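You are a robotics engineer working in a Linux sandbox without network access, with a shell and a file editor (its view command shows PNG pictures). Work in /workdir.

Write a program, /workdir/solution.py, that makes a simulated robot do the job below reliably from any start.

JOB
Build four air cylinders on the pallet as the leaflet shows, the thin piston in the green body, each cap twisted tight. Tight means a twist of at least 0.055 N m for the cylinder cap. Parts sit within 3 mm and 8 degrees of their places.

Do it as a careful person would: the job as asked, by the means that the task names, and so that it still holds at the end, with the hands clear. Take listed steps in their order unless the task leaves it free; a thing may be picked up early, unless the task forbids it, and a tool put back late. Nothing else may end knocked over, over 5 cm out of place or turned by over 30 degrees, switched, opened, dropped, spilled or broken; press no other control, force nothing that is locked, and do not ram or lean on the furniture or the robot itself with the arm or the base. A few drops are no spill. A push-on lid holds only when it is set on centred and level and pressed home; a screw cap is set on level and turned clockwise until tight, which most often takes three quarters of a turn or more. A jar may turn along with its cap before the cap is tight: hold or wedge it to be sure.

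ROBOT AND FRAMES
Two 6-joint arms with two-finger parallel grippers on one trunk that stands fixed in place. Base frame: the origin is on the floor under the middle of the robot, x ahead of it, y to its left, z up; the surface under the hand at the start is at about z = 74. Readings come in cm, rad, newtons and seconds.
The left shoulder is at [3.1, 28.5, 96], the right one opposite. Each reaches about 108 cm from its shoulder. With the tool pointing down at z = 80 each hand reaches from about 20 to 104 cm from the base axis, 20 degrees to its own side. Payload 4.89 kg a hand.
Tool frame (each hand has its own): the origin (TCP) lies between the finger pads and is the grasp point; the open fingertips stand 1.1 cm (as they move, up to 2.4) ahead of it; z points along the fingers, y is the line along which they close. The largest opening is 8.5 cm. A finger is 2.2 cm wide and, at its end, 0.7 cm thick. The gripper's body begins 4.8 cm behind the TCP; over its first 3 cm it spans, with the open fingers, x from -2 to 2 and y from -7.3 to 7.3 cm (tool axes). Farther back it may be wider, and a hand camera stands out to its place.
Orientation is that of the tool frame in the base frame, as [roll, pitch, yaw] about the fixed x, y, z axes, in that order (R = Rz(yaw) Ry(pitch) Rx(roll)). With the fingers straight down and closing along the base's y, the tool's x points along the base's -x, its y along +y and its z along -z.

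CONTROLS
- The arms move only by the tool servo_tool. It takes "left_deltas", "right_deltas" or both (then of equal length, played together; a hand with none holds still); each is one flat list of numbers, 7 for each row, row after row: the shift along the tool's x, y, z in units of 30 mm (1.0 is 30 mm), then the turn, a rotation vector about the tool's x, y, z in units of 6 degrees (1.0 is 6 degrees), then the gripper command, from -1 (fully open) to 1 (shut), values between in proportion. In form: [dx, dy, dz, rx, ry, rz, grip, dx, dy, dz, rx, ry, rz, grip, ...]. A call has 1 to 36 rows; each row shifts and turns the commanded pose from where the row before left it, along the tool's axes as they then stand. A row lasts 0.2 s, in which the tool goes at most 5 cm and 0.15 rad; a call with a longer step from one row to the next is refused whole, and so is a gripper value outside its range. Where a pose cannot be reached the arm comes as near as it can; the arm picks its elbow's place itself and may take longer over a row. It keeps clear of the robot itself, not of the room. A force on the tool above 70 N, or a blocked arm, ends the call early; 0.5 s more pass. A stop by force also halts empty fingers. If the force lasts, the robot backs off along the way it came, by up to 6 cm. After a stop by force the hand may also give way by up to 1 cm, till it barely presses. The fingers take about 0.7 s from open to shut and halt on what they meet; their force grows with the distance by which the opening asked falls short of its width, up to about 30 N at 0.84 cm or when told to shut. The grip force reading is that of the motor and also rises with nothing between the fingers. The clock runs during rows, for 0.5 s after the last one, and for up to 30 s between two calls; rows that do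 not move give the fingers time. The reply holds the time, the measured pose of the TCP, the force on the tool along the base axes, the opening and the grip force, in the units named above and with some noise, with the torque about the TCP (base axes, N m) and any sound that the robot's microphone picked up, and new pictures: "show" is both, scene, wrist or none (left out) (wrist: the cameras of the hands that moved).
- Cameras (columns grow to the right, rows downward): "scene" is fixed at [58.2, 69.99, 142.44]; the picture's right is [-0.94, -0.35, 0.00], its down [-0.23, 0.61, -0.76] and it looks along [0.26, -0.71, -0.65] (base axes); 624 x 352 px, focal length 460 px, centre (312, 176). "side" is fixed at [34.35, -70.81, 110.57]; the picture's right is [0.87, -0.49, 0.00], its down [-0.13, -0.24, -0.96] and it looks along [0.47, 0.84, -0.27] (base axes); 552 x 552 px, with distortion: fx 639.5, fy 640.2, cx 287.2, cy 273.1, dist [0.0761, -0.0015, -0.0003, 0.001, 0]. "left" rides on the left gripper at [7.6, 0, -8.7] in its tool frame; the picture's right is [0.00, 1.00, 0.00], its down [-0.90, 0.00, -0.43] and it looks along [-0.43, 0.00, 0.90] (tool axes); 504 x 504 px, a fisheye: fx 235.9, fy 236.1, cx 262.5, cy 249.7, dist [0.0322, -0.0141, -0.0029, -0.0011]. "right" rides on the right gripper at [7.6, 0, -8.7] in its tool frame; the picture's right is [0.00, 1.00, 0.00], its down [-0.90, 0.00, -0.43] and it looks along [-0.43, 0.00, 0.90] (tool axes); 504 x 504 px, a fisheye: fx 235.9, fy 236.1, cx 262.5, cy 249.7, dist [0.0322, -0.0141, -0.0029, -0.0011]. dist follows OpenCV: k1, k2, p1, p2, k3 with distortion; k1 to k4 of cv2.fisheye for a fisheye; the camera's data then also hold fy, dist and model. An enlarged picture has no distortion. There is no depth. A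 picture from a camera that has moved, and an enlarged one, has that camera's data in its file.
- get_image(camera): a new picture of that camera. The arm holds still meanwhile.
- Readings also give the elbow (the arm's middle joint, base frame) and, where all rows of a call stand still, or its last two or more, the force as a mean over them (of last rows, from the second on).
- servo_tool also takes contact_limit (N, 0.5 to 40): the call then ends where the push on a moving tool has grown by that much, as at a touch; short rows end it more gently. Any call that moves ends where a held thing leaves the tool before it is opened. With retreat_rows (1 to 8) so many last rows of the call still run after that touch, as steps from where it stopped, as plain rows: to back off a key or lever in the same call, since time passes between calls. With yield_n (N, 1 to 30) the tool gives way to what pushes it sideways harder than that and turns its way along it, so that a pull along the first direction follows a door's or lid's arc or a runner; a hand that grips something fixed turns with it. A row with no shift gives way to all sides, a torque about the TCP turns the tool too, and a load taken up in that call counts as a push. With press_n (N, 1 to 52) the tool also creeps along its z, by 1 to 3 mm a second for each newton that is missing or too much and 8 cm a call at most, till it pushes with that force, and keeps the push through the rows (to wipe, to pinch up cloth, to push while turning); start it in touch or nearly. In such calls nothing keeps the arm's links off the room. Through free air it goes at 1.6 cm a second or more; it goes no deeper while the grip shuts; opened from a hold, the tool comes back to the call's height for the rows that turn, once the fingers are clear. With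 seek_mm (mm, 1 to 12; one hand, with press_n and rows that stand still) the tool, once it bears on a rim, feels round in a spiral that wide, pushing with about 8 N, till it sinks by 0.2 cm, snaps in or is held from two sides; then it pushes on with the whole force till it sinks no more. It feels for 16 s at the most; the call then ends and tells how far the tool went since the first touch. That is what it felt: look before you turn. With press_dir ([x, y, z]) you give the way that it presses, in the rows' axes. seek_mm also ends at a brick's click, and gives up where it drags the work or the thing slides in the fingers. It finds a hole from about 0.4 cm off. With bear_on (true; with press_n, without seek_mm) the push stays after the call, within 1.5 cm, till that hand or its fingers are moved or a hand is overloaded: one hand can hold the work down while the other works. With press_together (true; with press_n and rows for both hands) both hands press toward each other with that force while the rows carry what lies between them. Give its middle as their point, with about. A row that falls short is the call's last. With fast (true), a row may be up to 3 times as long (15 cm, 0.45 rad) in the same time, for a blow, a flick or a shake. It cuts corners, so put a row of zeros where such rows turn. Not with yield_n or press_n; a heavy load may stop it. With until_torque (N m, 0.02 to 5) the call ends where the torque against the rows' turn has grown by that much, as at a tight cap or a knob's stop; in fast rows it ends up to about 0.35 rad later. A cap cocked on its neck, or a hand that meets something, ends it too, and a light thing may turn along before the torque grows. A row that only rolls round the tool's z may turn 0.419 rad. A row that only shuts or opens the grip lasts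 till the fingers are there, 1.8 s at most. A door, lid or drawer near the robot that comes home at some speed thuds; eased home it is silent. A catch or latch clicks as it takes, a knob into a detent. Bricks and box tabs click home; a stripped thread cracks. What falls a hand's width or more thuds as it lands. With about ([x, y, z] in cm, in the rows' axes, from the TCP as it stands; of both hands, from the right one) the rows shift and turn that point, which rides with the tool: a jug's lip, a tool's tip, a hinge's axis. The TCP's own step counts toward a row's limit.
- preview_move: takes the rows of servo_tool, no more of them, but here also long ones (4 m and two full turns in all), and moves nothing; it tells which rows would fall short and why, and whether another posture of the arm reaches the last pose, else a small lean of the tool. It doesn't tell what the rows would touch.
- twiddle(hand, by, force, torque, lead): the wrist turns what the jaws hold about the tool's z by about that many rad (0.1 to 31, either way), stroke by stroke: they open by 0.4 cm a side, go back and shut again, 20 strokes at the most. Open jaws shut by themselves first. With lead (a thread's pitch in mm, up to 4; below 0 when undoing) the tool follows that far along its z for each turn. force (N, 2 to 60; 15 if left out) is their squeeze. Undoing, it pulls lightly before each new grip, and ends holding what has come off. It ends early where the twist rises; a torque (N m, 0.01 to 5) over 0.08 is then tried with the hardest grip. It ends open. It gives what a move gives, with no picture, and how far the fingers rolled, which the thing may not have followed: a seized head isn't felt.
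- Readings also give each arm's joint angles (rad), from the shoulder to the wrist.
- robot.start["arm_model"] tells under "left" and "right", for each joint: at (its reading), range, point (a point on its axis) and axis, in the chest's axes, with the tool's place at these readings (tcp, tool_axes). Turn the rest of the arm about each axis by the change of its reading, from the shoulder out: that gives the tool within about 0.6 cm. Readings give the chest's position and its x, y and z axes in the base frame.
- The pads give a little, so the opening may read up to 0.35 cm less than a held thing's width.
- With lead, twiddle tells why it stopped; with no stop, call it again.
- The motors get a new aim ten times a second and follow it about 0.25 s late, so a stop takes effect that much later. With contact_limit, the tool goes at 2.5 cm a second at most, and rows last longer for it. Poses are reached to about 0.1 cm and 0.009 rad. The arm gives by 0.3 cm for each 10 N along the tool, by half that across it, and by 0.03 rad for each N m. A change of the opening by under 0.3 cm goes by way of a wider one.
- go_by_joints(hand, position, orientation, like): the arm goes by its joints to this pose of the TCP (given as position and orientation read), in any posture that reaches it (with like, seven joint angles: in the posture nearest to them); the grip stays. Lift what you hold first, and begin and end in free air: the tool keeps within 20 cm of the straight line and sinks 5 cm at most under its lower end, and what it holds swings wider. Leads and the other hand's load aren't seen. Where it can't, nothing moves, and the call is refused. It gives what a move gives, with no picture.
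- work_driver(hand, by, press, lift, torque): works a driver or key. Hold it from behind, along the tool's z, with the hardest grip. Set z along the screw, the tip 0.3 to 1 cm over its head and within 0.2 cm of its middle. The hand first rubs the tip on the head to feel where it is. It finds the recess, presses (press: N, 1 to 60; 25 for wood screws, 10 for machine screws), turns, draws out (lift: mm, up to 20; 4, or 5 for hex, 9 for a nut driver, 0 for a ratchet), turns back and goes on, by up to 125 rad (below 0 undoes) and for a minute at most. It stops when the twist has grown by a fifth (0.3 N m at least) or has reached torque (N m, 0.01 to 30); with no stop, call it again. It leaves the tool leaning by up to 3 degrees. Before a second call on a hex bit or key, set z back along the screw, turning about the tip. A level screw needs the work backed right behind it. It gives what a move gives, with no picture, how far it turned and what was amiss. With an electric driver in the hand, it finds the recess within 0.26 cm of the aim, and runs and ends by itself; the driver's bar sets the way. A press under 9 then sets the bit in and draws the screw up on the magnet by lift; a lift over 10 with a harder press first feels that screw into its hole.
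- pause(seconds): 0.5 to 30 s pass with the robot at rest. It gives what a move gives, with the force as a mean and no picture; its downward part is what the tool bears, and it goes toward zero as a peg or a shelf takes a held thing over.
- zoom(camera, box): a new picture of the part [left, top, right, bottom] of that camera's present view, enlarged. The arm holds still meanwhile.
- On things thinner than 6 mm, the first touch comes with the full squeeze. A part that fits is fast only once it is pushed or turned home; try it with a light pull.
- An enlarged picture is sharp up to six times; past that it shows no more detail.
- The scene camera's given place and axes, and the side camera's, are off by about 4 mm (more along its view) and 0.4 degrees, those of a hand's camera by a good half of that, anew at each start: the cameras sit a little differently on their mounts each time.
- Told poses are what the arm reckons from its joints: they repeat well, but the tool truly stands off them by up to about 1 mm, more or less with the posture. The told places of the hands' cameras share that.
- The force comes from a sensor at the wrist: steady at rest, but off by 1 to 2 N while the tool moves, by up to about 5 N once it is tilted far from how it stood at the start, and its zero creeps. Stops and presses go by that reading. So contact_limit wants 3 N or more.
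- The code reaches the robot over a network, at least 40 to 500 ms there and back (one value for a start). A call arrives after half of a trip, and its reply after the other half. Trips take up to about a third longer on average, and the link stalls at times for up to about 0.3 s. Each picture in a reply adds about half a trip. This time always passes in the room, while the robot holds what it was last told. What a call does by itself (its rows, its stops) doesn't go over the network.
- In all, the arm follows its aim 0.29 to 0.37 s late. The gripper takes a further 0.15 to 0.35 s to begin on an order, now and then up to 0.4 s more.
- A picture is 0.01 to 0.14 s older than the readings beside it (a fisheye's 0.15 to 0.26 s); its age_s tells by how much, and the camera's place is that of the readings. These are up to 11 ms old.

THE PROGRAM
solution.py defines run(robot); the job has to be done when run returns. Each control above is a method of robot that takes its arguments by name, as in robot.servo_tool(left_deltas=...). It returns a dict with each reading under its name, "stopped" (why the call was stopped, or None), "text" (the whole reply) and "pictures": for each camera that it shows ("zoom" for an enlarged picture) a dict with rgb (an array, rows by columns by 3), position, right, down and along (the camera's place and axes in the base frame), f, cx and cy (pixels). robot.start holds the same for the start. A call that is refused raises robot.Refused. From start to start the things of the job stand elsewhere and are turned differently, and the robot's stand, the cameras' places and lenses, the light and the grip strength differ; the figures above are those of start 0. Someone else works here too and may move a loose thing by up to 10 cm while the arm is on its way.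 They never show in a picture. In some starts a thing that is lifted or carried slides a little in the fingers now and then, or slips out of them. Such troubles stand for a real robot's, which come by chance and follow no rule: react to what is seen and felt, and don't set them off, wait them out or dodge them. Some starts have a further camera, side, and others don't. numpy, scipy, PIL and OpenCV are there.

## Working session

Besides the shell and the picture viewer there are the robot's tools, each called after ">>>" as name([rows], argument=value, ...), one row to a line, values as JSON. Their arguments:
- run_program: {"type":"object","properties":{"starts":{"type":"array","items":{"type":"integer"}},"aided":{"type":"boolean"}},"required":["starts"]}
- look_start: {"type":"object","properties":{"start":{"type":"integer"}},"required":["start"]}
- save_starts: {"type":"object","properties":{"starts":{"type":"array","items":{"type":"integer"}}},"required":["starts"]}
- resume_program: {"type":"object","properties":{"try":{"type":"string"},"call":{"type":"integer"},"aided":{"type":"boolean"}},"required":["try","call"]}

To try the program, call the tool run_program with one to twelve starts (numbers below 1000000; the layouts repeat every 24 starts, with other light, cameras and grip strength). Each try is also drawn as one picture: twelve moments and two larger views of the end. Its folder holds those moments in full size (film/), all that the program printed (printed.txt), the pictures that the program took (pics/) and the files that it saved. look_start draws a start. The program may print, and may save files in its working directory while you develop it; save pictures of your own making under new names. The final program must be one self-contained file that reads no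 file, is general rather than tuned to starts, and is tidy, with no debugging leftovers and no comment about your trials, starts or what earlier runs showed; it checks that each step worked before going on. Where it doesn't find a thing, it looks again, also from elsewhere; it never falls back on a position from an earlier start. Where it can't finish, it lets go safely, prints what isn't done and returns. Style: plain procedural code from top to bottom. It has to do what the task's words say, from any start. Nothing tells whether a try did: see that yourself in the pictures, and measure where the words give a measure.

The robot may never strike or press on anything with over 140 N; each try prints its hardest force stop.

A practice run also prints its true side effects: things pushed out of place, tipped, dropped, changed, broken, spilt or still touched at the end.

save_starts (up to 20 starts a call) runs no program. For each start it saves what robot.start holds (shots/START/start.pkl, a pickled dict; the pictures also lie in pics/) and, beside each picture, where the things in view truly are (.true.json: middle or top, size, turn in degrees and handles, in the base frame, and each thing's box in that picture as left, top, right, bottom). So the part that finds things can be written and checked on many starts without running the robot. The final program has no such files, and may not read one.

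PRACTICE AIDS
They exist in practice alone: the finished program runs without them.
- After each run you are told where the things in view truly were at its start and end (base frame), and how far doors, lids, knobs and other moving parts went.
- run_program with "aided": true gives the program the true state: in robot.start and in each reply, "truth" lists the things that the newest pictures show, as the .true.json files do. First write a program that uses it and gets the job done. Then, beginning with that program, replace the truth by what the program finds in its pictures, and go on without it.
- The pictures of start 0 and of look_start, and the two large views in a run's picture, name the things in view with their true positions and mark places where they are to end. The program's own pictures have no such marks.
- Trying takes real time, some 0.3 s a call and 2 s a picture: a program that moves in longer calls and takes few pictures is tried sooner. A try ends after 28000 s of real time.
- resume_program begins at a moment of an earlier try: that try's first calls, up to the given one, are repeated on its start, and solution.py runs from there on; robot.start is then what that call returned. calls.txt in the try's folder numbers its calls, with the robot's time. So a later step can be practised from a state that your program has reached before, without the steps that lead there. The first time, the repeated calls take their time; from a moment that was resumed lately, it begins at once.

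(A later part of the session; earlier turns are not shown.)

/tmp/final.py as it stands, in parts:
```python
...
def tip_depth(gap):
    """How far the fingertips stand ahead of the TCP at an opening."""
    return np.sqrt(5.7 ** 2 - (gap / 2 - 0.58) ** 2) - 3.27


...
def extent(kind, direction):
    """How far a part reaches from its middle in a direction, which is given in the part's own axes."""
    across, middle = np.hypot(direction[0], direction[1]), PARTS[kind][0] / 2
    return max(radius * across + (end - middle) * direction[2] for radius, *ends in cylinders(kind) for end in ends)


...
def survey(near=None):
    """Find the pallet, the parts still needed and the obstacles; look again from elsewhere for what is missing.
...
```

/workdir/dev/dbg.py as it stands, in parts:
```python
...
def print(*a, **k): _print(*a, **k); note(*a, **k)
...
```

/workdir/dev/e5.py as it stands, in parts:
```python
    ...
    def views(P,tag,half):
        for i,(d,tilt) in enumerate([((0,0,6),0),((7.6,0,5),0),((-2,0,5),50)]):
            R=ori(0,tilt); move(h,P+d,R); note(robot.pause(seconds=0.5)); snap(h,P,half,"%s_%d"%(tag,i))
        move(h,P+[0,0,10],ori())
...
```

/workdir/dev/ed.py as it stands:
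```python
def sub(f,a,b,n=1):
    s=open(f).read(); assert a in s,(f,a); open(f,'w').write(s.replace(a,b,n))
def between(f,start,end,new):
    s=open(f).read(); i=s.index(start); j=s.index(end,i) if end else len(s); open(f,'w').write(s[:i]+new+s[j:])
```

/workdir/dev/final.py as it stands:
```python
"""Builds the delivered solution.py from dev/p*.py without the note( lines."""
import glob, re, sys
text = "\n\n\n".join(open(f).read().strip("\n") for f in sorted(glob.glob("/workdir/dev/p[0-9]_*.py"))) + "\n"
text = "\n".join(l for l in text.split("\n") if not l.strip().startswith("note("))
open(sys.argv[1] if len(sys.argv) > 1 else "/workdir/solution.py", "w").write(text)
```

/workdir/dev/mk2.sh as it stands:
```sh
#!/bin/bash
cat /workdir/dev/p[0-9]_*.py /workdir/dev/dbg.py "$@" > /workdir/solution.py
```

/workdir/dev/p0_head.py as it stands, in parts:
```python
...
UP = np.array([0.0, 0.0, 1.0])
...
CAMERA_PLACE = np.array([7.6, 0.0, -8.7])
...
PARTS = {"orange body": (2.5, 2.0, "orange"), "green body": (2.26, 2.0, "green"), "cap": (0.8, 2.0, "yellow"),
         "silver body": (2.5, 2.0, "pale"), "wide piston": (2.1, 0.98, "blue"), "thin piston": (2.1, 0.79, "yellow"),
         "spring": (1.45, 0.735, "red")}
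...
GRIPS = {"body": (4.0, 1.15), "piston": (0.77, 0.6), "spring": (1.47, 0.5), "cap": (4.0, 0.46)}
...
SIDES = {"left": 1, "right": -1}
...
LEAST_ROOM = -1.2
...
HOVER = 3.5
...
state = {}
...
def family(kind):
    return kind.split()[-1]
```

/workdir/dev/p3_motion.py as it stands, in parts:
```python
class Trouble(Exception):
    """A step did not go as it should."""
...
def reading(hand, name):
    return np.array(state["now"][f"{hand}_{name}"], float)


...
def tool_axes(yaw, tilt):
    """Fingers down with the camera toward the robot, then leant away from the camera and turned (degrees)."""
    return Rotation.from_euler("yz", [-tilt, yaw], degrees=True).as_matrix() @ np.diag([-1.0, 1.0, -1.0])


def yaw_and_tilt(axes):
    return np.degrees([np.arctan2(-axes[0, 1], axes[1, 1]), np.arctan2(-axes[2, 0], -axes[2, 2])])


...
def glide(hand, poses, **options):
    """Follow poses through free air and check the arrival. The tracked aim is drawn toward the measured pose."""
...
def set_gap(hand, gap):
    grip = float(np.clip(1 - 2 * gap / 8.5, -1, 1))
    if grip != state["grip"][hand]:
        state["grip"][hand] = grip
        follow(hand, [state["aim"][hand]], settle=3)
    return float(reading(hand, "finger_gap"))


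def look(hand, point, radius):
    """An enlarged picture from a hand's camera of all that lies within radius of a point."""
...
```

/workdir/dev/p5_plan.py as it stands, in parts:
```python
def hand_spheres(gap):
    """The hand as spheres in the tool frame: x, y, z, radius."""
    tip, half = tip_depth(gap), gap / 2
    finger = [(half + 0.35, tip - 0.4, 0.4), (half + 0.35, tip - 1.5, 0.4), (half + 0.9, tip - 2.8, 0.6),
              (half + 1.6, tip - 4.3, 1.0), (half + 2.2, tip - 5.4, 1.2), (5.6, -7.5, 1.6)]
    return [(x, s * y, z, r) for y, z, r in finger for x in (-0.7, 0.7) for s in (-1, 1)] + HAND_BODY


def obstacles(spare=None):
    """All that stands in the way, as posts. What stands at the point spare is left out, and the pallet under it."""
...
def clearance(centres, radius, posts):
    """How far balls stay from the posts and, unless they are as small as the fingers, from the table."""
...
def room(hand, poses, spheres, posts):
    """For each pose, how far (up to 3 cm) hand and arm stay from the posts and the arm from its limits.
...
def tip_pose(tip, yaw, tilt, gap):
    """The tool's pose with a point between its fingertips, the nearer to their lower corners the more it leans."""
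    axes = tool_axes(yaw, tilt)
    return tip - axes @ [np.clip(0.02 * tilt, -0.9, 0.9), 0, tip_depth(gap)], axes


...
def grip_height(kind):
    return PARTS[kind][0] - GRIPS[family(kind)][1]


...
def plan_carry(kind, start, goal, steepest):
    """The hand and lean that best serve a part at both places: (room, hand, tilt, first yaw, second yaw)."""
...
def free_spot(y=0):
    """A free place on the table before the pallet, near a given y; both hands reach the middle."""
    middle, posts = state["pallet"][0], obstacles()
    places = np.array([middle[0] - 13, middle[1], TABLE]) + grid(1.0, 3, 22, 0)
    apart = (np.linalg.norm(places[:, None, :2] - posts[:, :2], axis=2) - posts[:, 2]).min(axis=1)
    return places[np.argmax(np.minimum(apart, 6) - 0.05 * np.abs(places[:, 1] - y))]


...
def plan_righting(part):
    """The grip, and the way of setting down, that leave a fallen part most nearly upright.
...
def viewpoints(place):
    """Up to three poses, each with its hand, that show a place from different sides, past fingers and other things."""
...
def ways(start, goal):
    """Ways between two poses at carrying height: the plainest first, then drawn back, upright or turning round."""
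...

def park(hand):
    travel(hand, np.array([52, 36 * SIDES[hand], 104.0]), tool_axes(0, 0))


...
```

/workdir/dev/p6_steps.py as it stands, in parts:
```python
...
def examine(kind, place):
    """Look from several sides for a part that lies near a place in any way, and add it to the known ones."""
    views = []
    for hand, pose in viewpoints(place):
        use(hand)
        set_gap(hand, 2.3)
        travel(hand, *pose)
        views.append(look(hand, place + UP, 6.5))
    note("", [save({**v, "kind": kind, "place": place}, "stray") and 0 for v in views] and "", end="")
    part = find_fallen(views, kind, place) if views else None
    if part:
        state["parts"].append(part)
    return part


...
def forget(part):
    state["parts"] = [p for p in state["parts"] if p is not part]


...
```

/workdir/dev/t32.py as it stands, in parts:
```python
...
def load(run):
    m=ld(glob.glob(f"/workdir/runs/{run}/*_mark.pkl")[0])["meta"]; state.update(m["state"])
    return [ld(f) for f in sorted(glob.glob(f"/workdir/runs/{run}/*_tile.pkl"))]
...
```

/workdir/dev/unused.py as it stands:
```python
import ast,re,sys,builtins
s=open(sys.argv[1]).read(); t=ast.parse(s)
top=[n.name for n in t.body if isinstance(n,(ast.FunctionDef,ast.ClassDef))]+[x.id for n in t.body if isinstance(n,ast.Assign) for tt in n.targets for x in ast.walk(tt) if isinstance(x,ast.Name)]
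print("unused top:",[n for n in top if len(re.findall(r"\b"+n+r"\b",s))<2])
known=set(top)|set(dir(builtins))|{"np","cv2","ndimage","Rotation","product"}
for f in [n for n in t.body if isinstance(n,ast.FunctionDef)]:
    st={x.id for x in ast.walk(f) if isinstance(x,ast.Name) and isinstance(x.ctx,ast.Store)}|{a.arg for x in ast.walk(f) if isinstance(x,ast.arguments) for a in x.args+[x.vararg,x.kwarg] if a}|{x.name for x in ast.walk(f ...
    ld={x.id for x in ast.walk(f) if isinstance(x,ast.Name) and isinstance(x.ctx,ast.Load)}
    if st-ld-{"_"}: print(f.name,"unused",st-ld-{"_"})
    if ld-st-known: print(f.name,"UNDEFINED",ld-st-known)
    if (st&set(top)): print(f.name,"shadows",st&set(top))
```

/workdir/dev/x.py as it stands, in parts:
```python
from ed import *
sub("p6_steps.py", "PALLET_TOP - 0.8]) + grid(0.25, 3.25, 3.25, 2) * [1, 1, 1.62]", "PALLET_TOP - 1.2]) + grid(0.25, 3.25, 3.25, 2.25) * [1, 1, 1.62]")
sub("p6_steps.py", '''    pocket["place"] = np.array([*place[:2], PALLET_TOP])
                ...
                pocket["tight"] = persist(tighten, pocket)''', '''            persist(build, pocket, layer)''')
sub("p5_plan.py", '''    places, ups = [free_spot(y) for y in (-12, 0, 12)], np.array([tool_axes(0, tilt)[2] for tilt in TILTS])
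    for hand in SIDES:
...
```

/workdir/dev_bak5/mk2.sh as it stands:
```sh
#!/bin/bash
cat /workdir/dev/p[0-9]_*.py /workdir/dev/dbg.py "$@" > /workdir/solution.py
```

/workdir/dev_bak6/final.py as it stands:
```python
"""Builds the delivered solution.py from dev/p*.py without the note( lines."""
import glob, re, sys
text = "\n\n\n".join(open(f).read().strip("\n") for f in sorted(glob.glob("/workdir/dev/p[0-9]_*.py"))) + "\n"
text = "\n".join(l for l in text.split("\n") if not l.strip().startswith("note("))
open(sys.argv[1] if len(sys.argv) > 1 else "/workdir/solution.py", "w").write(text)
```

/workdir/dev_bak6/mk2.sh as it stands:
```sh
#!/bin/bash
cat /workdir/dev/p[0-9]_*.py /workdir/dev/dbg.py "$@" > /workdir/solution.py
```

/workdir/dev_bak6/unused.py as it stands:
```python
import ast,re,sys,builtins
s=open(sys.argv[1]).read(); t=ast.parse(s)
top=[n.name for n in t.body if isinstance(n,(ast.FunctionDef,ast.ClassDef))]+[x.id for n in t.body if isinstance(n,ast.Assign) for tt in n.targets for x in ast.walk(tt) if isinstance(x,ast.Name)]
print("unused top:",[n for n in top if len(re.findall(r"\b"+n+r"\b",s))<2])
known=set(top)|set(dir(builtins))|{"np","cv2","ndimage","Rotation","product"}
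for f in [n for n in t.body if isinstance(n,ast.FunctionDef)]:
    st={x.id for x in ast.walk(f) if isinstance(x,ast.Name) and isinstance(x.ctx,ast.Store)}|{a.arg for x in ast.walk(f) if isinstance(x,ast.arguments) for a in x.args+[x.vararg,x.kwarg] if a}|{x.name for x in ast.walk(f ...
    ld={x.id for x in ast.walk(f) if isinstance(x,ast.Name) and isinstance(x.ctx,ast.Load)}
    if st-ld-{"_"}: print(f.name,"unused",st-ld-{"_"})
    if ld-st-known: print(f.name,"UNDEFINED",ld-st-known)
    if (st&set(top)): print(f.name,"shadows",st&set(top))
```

```bash
cd /workdir && cat dev/dbg.py; cat > dev/e28.py <<'EOF'


_travel = travel


def travel(hand, position, axes):
    try:
        _travel(hand, position, axes)
    except Trouble as t:
        if "no clear way" in str(t):
            import pickle
            pickle.dump({"state": {k: v for k, v in state.items() if k not in ("robot", "lens")}, "hand": hand, "goal": (position, axes)}, open("noway.pkl", "wb"))
            raise SystemExit
        raise


_run = run


def run(robot):
    try:
        _run(robot)
    except SystemExit:
        print("stopped at no way")
EOF
dev/mk2.sh dev/e28.py
```

```text
import pickle
np.set_printoptions(precision=3, suppress=True, linewidth=200)
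def extra(r):
    return " | ".join(l for l in r["text"].split("\n") if not l.startswith(("time", "left_", "right_", "chest")))[:420]
def st(h, tag=""):
    r = state["now"]; p, R = tool_pose(h)
    print(tag, "t=%.1f" % r["time"], "p", p, "aim-p", (state["aim"][h][0] - p).round(2), "rpy", np.degrees(r[h + "_orientation"]).round(1), "F", r[h + "_ft_force"], "T", r[h + "_ft_torque"], "gap", r[h + "_finger_gap"], "gf", r[h + "_gripper_force"], extra(r))
COUNT=[0]
LOG = open("log.txt", "w")
_print = print
def note(*a, **k): _print(*[x for x in a if not (isinstance(x, str) and x == "")], **k, file=LOG, flush=True)
def print(*a, **k): _print(*a, **k); note(*a, **k)
def save(v, name):
    COUNT[0]+=1
    d={k: (x.astype(np.uint8) if k == "rgb" else x) for k, x in v.items() if k not in CHANNELS and isinstance(k, str)}
    d["meta"]=dict(hand=state.get("hand"), held=state.get("held"), pose=tool_pose(state["hand"]) if state.get("hand") else None, pockets=state.get("pockets"), parts=state.get("parts"), time=state["now"]["time"],
        state={k: x for k, x in state.items() if k not in ("robot", "now", "lens")} if name in ("done", "mark") else None)
    pickle.dump(d, open("%03d_%s.pkl" % (COUNT[0], name), "wb"))
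    note("#%d" % COUNT[0], end=" ") if name != "tile" else None
    return v
def snap(name):
    for c in ("scene",):
        r = state["robot"].get_image(camera=c); COUNT[0]+=1
        cv2.imwrite("%03d_%s_%s.png" % (COUNT[0], name, c), r["pictures"][c]["rgb"][..., ::-1])
    return "#%d" % COUNT[0]
def truths():
    out = []
    for c in ("scene", "left", "right"):
        for t in state["robot"].get_image(camera=c).get("truth", []):
            if not any(o["name"] == t["name"] and o["centre"] == t["centre"] for o in out): out.append(t)
    return out
def tfind(name, P, cam="left"):
    T = state["robot"].get_image(camera=cam)["truth"]
    t = min([t for t in T if name in t["name"]], key=lambda t: np.linalg.norm(np.array(t["centre"][:2]) - P[:2]))
    return t
def restore(robot, run, pkl, call_no=None):
    "set the state up as it was when a view was saved (resumed runs)"
    import re
    begin(robot)
    m = pickle.load(open("/workdir/runs/%s/%s" % (run, pkl), "rb"))["meta"]
    for k in m.get("state", {}): state[k] = m["state"][k]
    return m
```

>>> run_program(starts=[278])

```text
start 278: the program ran to its end; ended at 913 s after 484 calls; force stops 0; side effects: none; picture: runs/051_start278/film.png
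truly, at the start (base frame, cm): assembly pallet middle [91.1, 2.8, 76.0], turned -3.0 degrees; wide-bore cylinder body middle [75.0, 24.6, 75.2], turned -179.0 degrees; wide piston middle [95.6, 23.0, 75.0], turned -104.0 degrees; coil spring middle [87.2, -28.9, 74.7], turned -178.0 degrees; narrow-bore cylinder body middle [89.4, 20.2, 75.1], turned -115.0 degrees; thin piston middle [81.0, 13.0, 75.0], turned 148.0 degrees; coil spring middle [78.7, -11.0, 74.7], turned -98.0 degrees; wide-bore cylinder body middle [84.2, 30.8, 75.2], turned -36.0 degrees; wide piston middle [78.8, 2.5, 75.0], turned -1.0 degrees; coil spring middle [69.2, -23.4, 74.7], turned -114.0 degrees; wide-bore cylinder body middle [95.4, 29.4, 75.2], turned 53.0 degrees; wide piston middle [73.4, 2.5, 75.0], turned -8.0 degrees; coil spring middle [84.0, -9.9, 74.7], turned -67.0 degrees; cylinder cap middle [71.7, 8.7, 74.4], turned -177.0 degrees; cylinder cap middle [84.2, -20.1, 74.4], turned 52.0 degrees; cylinder cap middle [73.9, -9.9, 74.4], turned -9.0 degrees
truly, at the end (base frame, cm): assembly pallet middle [91.4, 2.8, 76.0], turned -3.0 degrees; wide-bore cylinder body middle [87.7, -2.8, 78.7], turned 129.0 degrees; wide piston middle [94.9, 8.4, 78.8], turned -147.0 degrees; coil spring middle [94.3, -3.2, 78.9], turned -147.0 degrees; narrow-bore cylinder body middle [88.3, 8.7, 78.6], turned -152.0 degrees; thin piston middle [88.3, 8.8, 78.8], turned 106.0 degrees; coil spring middle [94.9, 8.4, 78.9], turned -134.0 degrees; wide-bore cylinder body middle [94.3, -3.1, 78.7], turned 144.0 degrees; wide piston middle [94.3, -3.2, 78.8], turned -93.0 degrees; coil spring middle [87.8, -2.7, 78.9], turned 127.0 degrees; wide-bore cylinder body middle [94.9, 8.4, 78.7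], turned 25.0 degrees; wide piston middle [87.8, -2.8, 78.8], turned -33.0 degrees; coil spring middle [88.4, 8.8, 78.9], turned -117.0 degrees; cylinder cap middle [88.3, 8.7, 79.7], turned 120.0 degrees; cylinder cap middle [87.7, -2.8, 80.0], turned 14.0 degrees; cylinder cap middle [94.9, 8.4, 80.0], turned -78.0 degrees
Trouble: the cap did not come tight.
Trouble: the cap did not come tight.
Cylinder 1 (orange body): done.
Cylinder 2 (silver body): done.
Cylinder 3 (green body): done.
Cylinder 4 (orange body): done.
```

```bash
cd /workdir && ls runs/051_start278 | grep -E "done|mark" | head; cat dev/off.py; grep -n -i "twist\|tight" runs/051_start278/log.txt | cut -c1-250; sed -n 1,30p dev/t42.py
```

```text
013_done.pkl
018_done.pkl
023_done.pkl
028_done.pkl
033_done.pkl
038_done.pkl
043_done.pkl
048_done.pkl
053_done.pkl
058_done.pkl
import pickle,sys,os,glob
_d=os.path.dirname(os.path.abspath(__file__))
for _f in sorted(glob.glob(_d+'/p[0-9]_*.py')): exec(compile(open(_f).read(),_f,'exec'))
def note(*a,**k): print(*a,**k)
np.set_printoptions(precision=3, suppress=True, linewidth=200)
from PIL import Image
sys.path.insert(0,_d+'/..')
from mont import mont
def lv(f,h,mount=None,toolframe=False):
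    pic,last=pickle.load(open(f,'rb')); mp,ma=mount or (CAMERA_PLACE,CAMERA_AXES)
    p,R=np.array(last[h+'_position']),Rotation.from_euler('xyz',last[h+'_orientation']).as_matrix()
    if toolframe: p,R=np.zeros(3),np.eye(3)
    return dict(rgb=pic['rgb'].astype(np.float32),eye=p+R@mp,axes=R@ma,f=pic['f'],centre=np.array([pic['cx'],pic['cy']]),gap=last[h+'_finger_gap'],last=last,p=p,R=R)
def mountof(D,h,gs=(5,2)):
    r=mount_from_fingers([lv(f'{D}/fing_{h}_{g}.pkl',h,toolframe=True) for g in gs]); return r[:2],r[2]
def draw(v,model,p,R,scale=1):
    im=cv2.resize(v['rgb'].astype(np.uint8),None,fx=scale,fy=scale)
    for name,pts,U,N in placed(v,model,p,R):
        if not len(U): continue
        o,s=find_edges(channel(v,name),U,N,2)
        for u,a,b in zip(U,o,s): cv2.circle(im,tuple(int(round(c)) for c in (u+.5)*scale-.5),1,(0,255,0) if abs(a)<1.3 and b>.9 else (255,0,255),-1)
    return Image.fromarray(im)
def ld(f):
    v=pickle.load(open(f,'rb')); v['rgb']=v['rgb'].astype(np.float32); return v
def pil(v): return Image.fromarray(v['rgb'].astype(np.uint8))
from truth import truth
def oldtiles(s):
    D=f'/workdir/runs/008_start{s}'; M={h:mountof(D,h)[0] for h in ('left','right')}; V=[]
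    for f in sorted(glob.glob(D+'/tile*.pkl')):
        h='right' if '_-19' in f else 'left'; v=lv(f,h,M[h]); v['hidden']=finger_mask(v,v['p'],v['R'],v['gap']); V.append(v)
    return V

def tiles(s):
    if s<24: return oldtiles(s)
    return [ld(f) for f in sorted(glob.glob(f'/workdir/runs/018_start{s}/tile*.pkl'))]
SS=(24,25,2,27,28,29,6,31,32,33,10,11)
142:  twists [0.007 0.027 0.038 0.138 0.107 0.116]
165:  twists [-0.043 -0.02  -0.051 -0.006  0.1    0.13   0.1  ]
188:  twists [0.018 0.016 0.019 0.06  0.094 0.105 0.091]
211:  twists [-0.019 -0.021 -0.036 -0.029  0.065  0.034  0.029]
212:Trouble: the cap did not come tight.
229:  twists [-0.007  0.    -0.033  0.074  0.068  0.067  0.07   0.057  0.114]
230:Trouble: the cap did not come tight.
244:  twists [-0.002 -0.035 -0.003  0.159  0.109  0.11 ]
from off import *
def note(*a,**k): pass
for d in sorted(glob.glob('/workdir/runs/048_*')+glob.glob('/workdir/runs/039_*')+glob.glob('/workdir/runs/031_*')):
    fs=sorted(glob.glob(d+'/*_done.pkl'))
    m=pickle.load(open(fs[-1],'rb'))['meta']['state']
    if not m: continue
    state.update(m); out=[]
    for p in state['pockets']:
        if p['contents']: out.append(' '.join('%.1f/%d'%(r[0],r[3]) for r in [plan_hover(mouth_of(p)+CAP_RISE*UP,1.1,s) for s in (-60,-70)]))
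    print(d[-12:],' | '.join(out))
```

```bash
cd /workdir/dev && cat > t43.py <<'EOF'
from off import *
def note(*a,**k): pass
m=pickle.load(open('/workdir/runs/051_start278/018_done.pkl','rb'))['meta']['state']
state.update(m)
print([(p['kind'],p['foot'].round(1)) for p in state['parts'] if 'body' in p['kind']], [p['contents'] for p in state['pockets']])
state['parts']=[p for p in state['parts'] if p['kind']!='orange body']
state['hand']='right'
place=np.array([71.7,29.8,74])
V=viewpoints(place)
start=(np.array([76,-32,114.])-tool_axes(0,5)@CAMERA_PLACE,tool_axes(0,5))
posts=obstacles(); sp=hand_spheres(2.3)
for h,pose in V:
    print(h,pose[0],yaw_and_tilt(pose[1]),room(h,[pose],sp,posts))
    print('  ',np.array([room(h,w,sp,posts).min() for w in ways(start,pose)]).round(1))
    print('  from park',np.array([room(h,w,sp,posts).min() for w in ways((np.array([52, 36 * SIDES[h], 104.0]), tool_axes(0, 0)),pose)]).round(1))
    start=pose
EOF
python3 t43.py; sed -n 195,246p ../runs/051_start278/log.txt | cut -c1-230
```

```text
[('orange body', array([75. , 24.5, 74. ])), ('silver body', array([84.2, 30.8, 74. ]))] [[], [], ['green body'], []]
right [73.526 22.075 84.475] [-0. 20.] [3.]
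   [ 3.   3.   3.   3.  -7.2 -7.2 -7.2 -5.5 -7.1 -7.1 -6.4 -5.1 -7.2 -7.2 -7.2 -5.5]
  from park [ 3.   3.   3.   3.  -7.2 -7.2 -7.2 -5.5 -4.7 -4.7 -4.7 -4.9 -7.2 -7.2 -7.2 -5.5]
right [79.425 21.215 79.62 ] [-90. -30.] [2.406]
   [-11.9 -11.9 -10.2  -3.8 -18.5 -18.5 -15.3  -5.5 -12.5 -12.5 -11.2  -5.9 -18.5 -18.5 -15.3  -6. ]
  from park [  1.8   1.8   2.4   2.4 -18.5 -18.5 -15.3  -3.7  -6.7  -6.7  -6.4  -6.7 -18.5 -18.5 -15.3  -6.8]
right [63.975 24.056 82.796] [-90.  -5.] [3.]
   [  1.8   1.8   2.7   2.5 -18.5 -18.5 -15.3  -3.7 -22.8 -22.8 -21.5 -20.6 -18.5 -18.5 -15.3  -5.4]
  from park [ 3.   3.   3.   2.5  2.8  2.8  2.8  0.8 -6.8 -6.8 -6.8 -6.8 -6.8 -6.8 -6.8 -6.8]
#93   held [0.005 0.01  0.001] [-0.  -0.1] 0.74 gap 3.96  mouth [-0.003  0.003 -0.004] 0.82
  miss [-0.023  0.012  0.061]
  sunk [ 0.017  0.032 -0.299] [0.6 0.5 1.5]
  bear 6 0 [93.88 -3.28 82.24] [ 0.     0.6    5.1   -0.012] 3.96
  bear 6 25 [93.92 -3.14 82.23] [ 0.3    1.5    6.6   -0.034] 3.96
#94   seated [0.054 0.022 0.042] [ 0.  -0.2] 0.83
hover [94.2 -3.1 80.4] 1.5 60 right 20
#95   seated [-0.     0.011  0.057] [ 0.  -0.2] 0.81
  zero [1.033 0.6   0.5   0.022] touch [0.012 0.003 0.101]
  bear 18 0 [94.39 -2.93 83.06] [-3.2   -2.1   17.     0.003] 1.16
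  bear 33 0 [94.45 -2.95 83.02] [-6.4   -5.    30.8    0.001] 1.16
  bear 46 0 [94.48 -2.94 82.99] [-7.9   -7.6   44.3   -0.013] 1.16
  bear 46 35 [94.49 -2.56 82.9 ] [-6.4    6.2   44.4   -0.007] 0.0
  bear 46 7 [94.5  -2.81 82.92] [-4.2    1.4   45.     0.088] 1.24
  bear 46 7 [94.51 -2.55 82.81] [-3.9    5.    44.4    0.057] 1.28
  bear 46 7 [94.54 -2.56 82.78] [-3.7    6.4   44.5    0.051] 1.32
  twists [-0.019 -0.021 -0.036 -0.029  0.065  0.034  0.029]
Trouble: the cap did not come tight.
#96 t 771.5 [94.49 -2.53 86.33]
overview (38, 14, -10, -32) 0
pallet [91.167  2.765 78.04 ] 0.71
parts
hover [94.1 -3.2 80.4] 1.5 55 right 20
#105   seated [0.182 0.006 0.033] [ 0.  -0.2] 0.82
  zero [0.967 0.767 0.4   0.009] touch [ 0.008 -0.015  0.07 ]
  bear 18 0 [94.54 -2.94 83.02] [-2.6   -1.8   17.5    0.002] 1.12
  bear 33 0 [94.55 -2.93 82.99] [-6.    -2.8   31.3    0.009] 1.12
  bear 46 0 [94.62 -2.92 82.98] [-7.9   -5.1   44.5   -0.024] 1.12
  bear 46 35 [94.8  -3.07 82.98] [-5.4   -0.8   45.5    0.083] 1.12
  bear 46 7 [94.69 -3.14 82.97] [-5.1    0.9   45.7    0.077] 1.12
  bear 46 7 [94.66 -3.13 82.97] [-4.7    0.7   46.1    0.076] 1.12
  bear 46 7 [94.58 -3.18 82.94] [-3.6    2.7   45.1    0.079] 1.12
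  bear 46 7 [94.56 -3.14 82.94] [-4.     1.4   46.7    0.067] 1.12
  bear 46 7 [94.53 -3.23 82.94] [-0.9    1.6   46.     0.124] 1.12
  twists [-0.007  0.    -0.033  0.074  0.068  0.067  0.07   0.057  0.114]
Trouble: the cap did not come tight.
#106 t 842.1 [94.53 -3.27 86.48]
overview (38, 14, -10, -32) 0
pallet [91.293  2.829 78.04 ] 0.74
parts
hover [94.2 -3.2 80.4] 1.5 60 right 20
#115   seated [ 0.202 -0.023  0.059] [-0.  -0.2] 0.82
  zero [ 0.333  0.833  0.067 -0.013] touch [-0.034 -0.007  0.07 ]
  bear 18 0 [94.57 -2.93 83.04] [-2.6   -1.3   17.3   -0.015] 1.12
  bear 33 0 [94.6  -2.89 83.01] [-6.8   -4.2   31.4   -0.048] 1.12
  bear 46 0 [94.6  -2.88 82.99] [-7.9   -5.2   44.1   -0.016] 1.16
  bear 46 35 [94.77 -3.   82.97] [-6.2   -1.8   44.4    0.145] 1.12
  bear 46 7 [94.76 -3.08 82.96] [-6.3   -0.5   45.6    0.096] 1.16
  bear 46 7 [94.66 -3.07 82.97] [-4.5    0.2   45.9    0.096] 1.12
  twists [-0.002 -0.035 -0.003  0.159  0.109  0.11 ]
#116   seated [0.06  0.029 0.013] [ 0.1 -0.1] 0.81
#117
```

```bash
cd /workdir/dev && python3 - <<'EOF'
from ed import *
between('p5_plan.py','def travel(hand, position, axes):','def park(hand):','''def best_way(hand, start, goal, spheres, posts):
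    """The first way between two poses that leaves room enough, or else the roomiest one: (room, poses)."""
    enough, best = min(*room(hand, [start, goal], spheres, posts), 1.0) - 0.1, (-np.inf, None)
    for poses in ways(start, goal):
        least = room(hand, poses, spheres, posts).min()
        if least > best[0] + 0.1:
            best = (least, poses)
        if least > enough:
            break
    return best


def plan_way(hand, start, goal, spheres):
    """The way between two poses, through the open space over the table's front where that is roomier: (room, poses)."""
    posts, open_space = obstacles(), (np.array([72, 10 * SIDES[hand], 98.0]), tool_axes(0, 0))
    least, poses = best_way(hand, start, goal, spheres, posts)
    if least < 0.1:
        legs = [best_way(hand, *ends, spheres, posts) for ends in ((start, open_space), (open_space, goal))]
        if min(legs[0][0], legs[1][0]) > least + 0.3:
            note("  detour", hand, np.array([least, legs[0][0], legs[1][0]]).round(1))
            least, poses = min(legs[0][0], legs[1][0]), legs[0][1] + legs[1][1]
    if least < min(room(hand, [start], spheres, posts)[0] - 0.3, LEAST_ROOM):
        raise Trouble(f"the {hand} hand has no clear way")
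    return least, poses


def travel(hand, position, axes):
    """Go to a pose; where the way is tight, slowly and feeling."""
    gap = float(reading(hand, "finger_gap"))
    spheres = hand_spheres(gap) + [(0, 0, tip_depth(gap), gap / 2)] * bool(state["held"])
    least, poses = plan_way(hand, state["aim"][hand], (position, axes), spheres)
    note("  travel", hand, position.round(1), round(least, 1)) if least < 0.4 else None
    glide(hand, poses, **({"contact_limit": 10} if least < 0.1 else {}))


''')
sub('p6_steps.py','''        set_gap(hand, 2.3)
        travel(hand, *pose)
        views.append(look(hand, place + UP, 6.5))
''','''        set_gap(hand, 2.3)
        try:
            travel(hand, *pose)
            views.append(look(hand, place + UP, 6.5))
        except Trouble as trouble:
            print(f"One view of the {kind} is left out, as {trouble}.")
''')
EOF
cat > t44.py <<'EOF'
from off import *
import multiprocessing as mp, collections
def note(*a,**k): pass
def job(d):
    fs=sorted(glob.glob(d+'/*_done.pkl'))
    rng=np.random.default_rng(1); C=collections.Counter(); ex=[]
    for n in range(14):
        m=pickle.load(open(fs[rng.integers(len(fs)-1)],'rb'))['meta']['state']
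        if not m or not m['parts']: continue
        state.update(m); state['hand']='right'; state['held']=None
        part=state['parts'][rng.integers(len(state['parts']))]; forget(part)
        a=rng.uniform(0,6.28); place=np.array([*(part['foot'][:2]+rng.uniform(4,10)*np.array([np.cos(a),np.sin(a)])),74])
        posts=obstacles()
        if clearance(place[None]+UP,0,posts)[0]<2.2: continue
        at={'right':(np.array([76,-32,114.])-tool_axes(0,5)@CAMERA_PLACE,tool_axes(0,5)),'left':(np.array([52,36,104.]),tool_axes(0,0))}
        cur='right'
        legs=[(h,p,2.3,'view') for h,p in viewpoints(place)]
        C['nviews%d'%len(legs)]+=1
        part={**part,'foot':place}; state['parts'].append(part)
        least,h,tilt,yaw,_=plan_carry(part['kind'],place,free_spot(),40)
        if least>=LEAST_ROOM:
            legs.append((h,tip_pose(place+(grip_height(part['kind'])+HOVER)*UP,yaw,tilt,GRIPS[family(part['kind'])][0]),2*PARTS[part['kind']][1]+1.2,'pick'))
        else: C['unreach']+=1
        def go(h,pose,gap,tag):
            sp=hand_spheres(gap); s=at[h]
            old=best_way(h,s,pose,sp,obstacles())[0]; lim=min(room(h,[s],sp,obstacles())[0]-.3,LEAST_ROOM)
            try: new=plan_way(h,s,pose,sp)[0]
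            except Trouble: new=None; ex.append((d[-12:],tag,h,s[0].round(0),yaw_and_tilt(s[1]).round(0),pose[0].round(0),yaw_and_tilt(pose[1]).round(0),round(old,1)))
            C[tag]+=1; C[tag+'_oldfail']+=old<lim; C[tag+'_newfail']+=new is None; C[tag+'_oldtight']+=old<0.1; C[tag+'_newtight']+=new is not None and new<0.1
            if new is not None: at[h]=pose
        for h,pose,gap,tag in legs:
            if h!=cur: go(cur,(np.array([52,36*SIDES[cur],104.]),tool_axes(0,0)),2.3,'park'); cur=h
            go(h,pose,gap,tag)
    return C,ex
if __name__=='__main__':
    ds=sorted(glob.glob('/workdir/runs/048_*')+glob.glob('/workdir/runs/049_*')+glob.glob('/workdir/runs/051_*'))
    with mp.Pool(os.cpu_count()) as P: R=P.map(job,ds)
    print(dict(sorted(sum((r[0] for r in R),collections.Counter()).items())))
    for r in R:
        for e in r[1]: print(*e)
EOF
nproc; time OMP_NUM_THREADS=1 timeout 560 python3 t44.py
```

```text
2
  detour right [-8.2  1.1  1.5]
  detour right [-2.   1.5  2.2]
  detour right [-4.1  2.8  3. ]
  detour right [-4.  3.  3.]
  detour right [-17.7   1.1   3. ]
  detour right [-11.8   3.    2.9]
  detour right [-1.9  3.   3. ]
  detour right [-1.  3.  3.]
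{'nviews3': 188, 'park': 45, 'pick': 188, 'view': 564, 'view_oldfail': np.int64(7), 'view_oldtight': np.int64(8)}
real	0m45.622s
user	1m27.440s
sys	0m0.910s
```

```bash
cd /workdir/dev && cat > t45.py <<'EOF'
from off import *
import multiprocessing as mp, collections
def note(*a,**k): pass
def job(d):
    fs=sorted(glob.glob(d+'/*_done.pkl'))
    rng=np.random.default_rng(int(d[-3:])); C=collections.Counter(); ex=[]
    for n in range(5):
        m=pickle.load(open(fs[rng.integers(len(fs)-1)],'rb'))['meta']['state']
        if not m or not m['parts']: continue
        state.update(m); state['hand']='right'; state['held']=None; state['failed']=[]
        part=state['parts'][rng.integers(len(state['parts']))]; forget(part); kind=part['kind']
        place=part['foot']+rng.uniform(0,1)*(state['pallet'][0]-part['foot'])*[1,1,0]+[*rng.normal(0,2,2),0]
        posts=obstacles()
        if clearance(place[None]+UP,0,posts)[0]<PARTS[kind][1]+.3: continue
        axes=Rotation.from_euler('yz',[106 if 'piston' in kind else 180 if kind=='cap' else 90,rng.uniform(0,360)],degrees=True).as_matrix()
        mid=place+extent(kind,-axes[2])*UP; part={'kind':kind,'foot':mid-PARTS[kind][0]/2*axes[:,2],'axes':axes}
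        at={'right':(np.array([76,-32,114.])-tool_axes(0,5)@CAMERA_PLACE,tool_axes(0,5)),'left':(np.array([52,36,104.]),tool_axes(0,0))}
        cur=['right']
        def go(h,pose,gap,tag,held=False):
            if h!=cur[0]: o=cur[0]; go(o,(np.array([52,36*SIDES[o],104.]),tool_axes(0,0)),2.3,'park'); cur[0]=h
            sp=hand_spheres(gap)+[(0,0,tip_depth(gap),gap/2)]*held; s=at[h]
            old=best_way(h,s,pose,sp,obstacles())[0]; lim=min(room(h,[s],sp,obstacles())[0]-.3,LEAST_ROOM)
            try: new=plan_way(h,s,pose,sp)[0]
            except Trouble: new=None; ex.append((d[-12:],kind,tag,h,s[0].round(0),yaw_and_tilt(s[1]).round(0),pose[0].round(0),yaw_and_tilt(pose[1]).round(0),round(old,1),room(h,[s,pose],sp,obstacles()).round(1)))
            C[tag]+=1; C[tag+'_oldfail']+=int(old<lim); C[tag+'_newfail']+=new is None; C[tag+'_oldtight']+=int(old<0.1); C[tag+'_newtight']+=int(new is not None and new<0.1)
            if new is not None: at[h]=pose
        for h,p in viewpoints(place): go(h,p,2.3,'view')
        state['parts'].append(part); state['hand']=cur[0]
        least,h,grip,setting=plan_righting(part)
        if least<LEAST_ROOM: C['unreach']+=1; ex.append((d[-12:],kind,'unreach',place.round(1),least)); continue
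        position,ax,width,opening=grip
        go(h,(position+HOVER*UP,ax),opening,'grip'); forget(part)
        spot,yaw,tilt=setting; a2=tool_axes(yaw,tilt)
        go(h,(spot+7*UP-a2@(ax.T@(part['foot']-position)*[1,0,1]),a2),width,'set',True)
        at[h]=(at[h][0]-3.5*UP,a2); state['hand']=h
        for h,p in viewpoints(spot): go(h,p,2.3,'view2')
    return C,ex
if __name__=='__main__':
    ds=sorted(glob.glob('/workdir/runs/048_*')+glob.glob('/workdir/runs/049_*')+glob.glob('/workdir/runs/051_*'))
    with mp.Pool(os.cpu_count()) as P: R=P.map(job,ds)
    print(dict(sorted(sum((r[0] for r in R),collections.Counter()).items())))
    for r in R:
        for e in r[1]: print(*e)
EOF
time OMP_NUM_THREADS=1 timeout 560 python3 t45.py | grep -v detour
```

```text
{'grip': 59, 'park': 47, 'set': 59, 'set_oldtight': 1, 'view': 177, 'view2': 177}
real	1m58.562s
user	3m40.743s
sys	0m1.777s
```

```bash
cd /workdir && python3 dev/final.py && awk 'length>120' solution.py; python3 dev/unused.py solution.py | head -3; diff dev/final_v3.txt solution.py; cp solution.py dev/final_v4.txt
```

```text
unused top: ['run']
finger_model unused {'eye'}
body_edges unused {'eye'}
976,982c976,979
< def travel(hand, position, axes):
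<     """Go to a pose by the first way that leaves room enough; where the best one is tight, slowly and feeling."""
<     start, gap, posts = state["aim"][hand], float(reading(hand, "finger_gap")), obstacles()
<     spheres = hand_spheres(gap) + [(0, 0, tip_depth(gap), gap / 2)] * bool(state["held"])
<     at_start, at_goal = room(hand, [start, (position, axes)], spheres, posts)
<     best = (-np.inf, None)
<     for poses in ways(start, (position, axes)):
---
> def best_way(hand, start, goal, spheres, posts):
>     """The first way between two poses that leaves room enough, or else the roomiest one: (room, poses)."""
>     enough, best = min(*room(hand, [start, goal], spheres, posts), 1.0) - 0.1, (-np.inf, None)
>     for poses in ways(start, goal):
986c983
<         if least > min(at_start, at_goal, 1.0) - 0.1:
---
>         if least > enough:
988c985,996
<     if best[0] < min(at_start - 0.3, LEAST_ROOM):
---
>     return best
> 
> 
> def plan_way(hand, start, goal, spheres):
>     """The way between two poses, through the open space over the table's front where that is roomier: (room, poses)."""
>     posts, open_space = obstacles(), (np.array([72, 10 * SIDES[hand], 98.0]), tool_axes(0, 0))
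>     least, poses = best_way(hand, start, goal, spheres, posts)
>     if least < 0.1:
>         legs = [best_way(hand, *ends, spheres, posts) for ends in ((start, open_space), (open_space, goal))]
>         if min(legs[0][0], legs[1][0]) > least + 0.3:
>             least, poses = min(legs[0][0], legs[1][0]), legs[0][1] + legs[1][1]
>     if least < min(room(hand, [start], spheres, posts)[0] - 0.3, LEAST_ROOM):
990c998,1006
<     glide(hand, best[1], **({"contact_limit": 10} if best[0] < 0.1 else {}))
---
>     return least, poses
> 
> 
> def travel(hand, position, axes):
>     """Go to a pose; where the way is tight, slowly and feeling."""
>     gap = float(reading(hand, "finger_gap"))
>     spheres = hand_spheres(gap) + [(0, 0, tip_depth(gap), gap / 2)] * bool(state["held"])
>     least, poses = plan_way(hand, state["aim"][hand], (position, axes), spheres)
>     glide(hand, poses, **({"contact_limit": 10} if least < 0.1 else {}))
1071,1072c1087,1091
<         travel(hand, *pose)
<         views.append(look(hand, place + UP, 6.5))
---
>         try:
>             travel(hand, *pose)
>             views.append(look(hand, place + UP, 6.5))
>         except Trouble as trouble:
>             print(f"One view of the {kind} is left out, as {trouble}.")
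```

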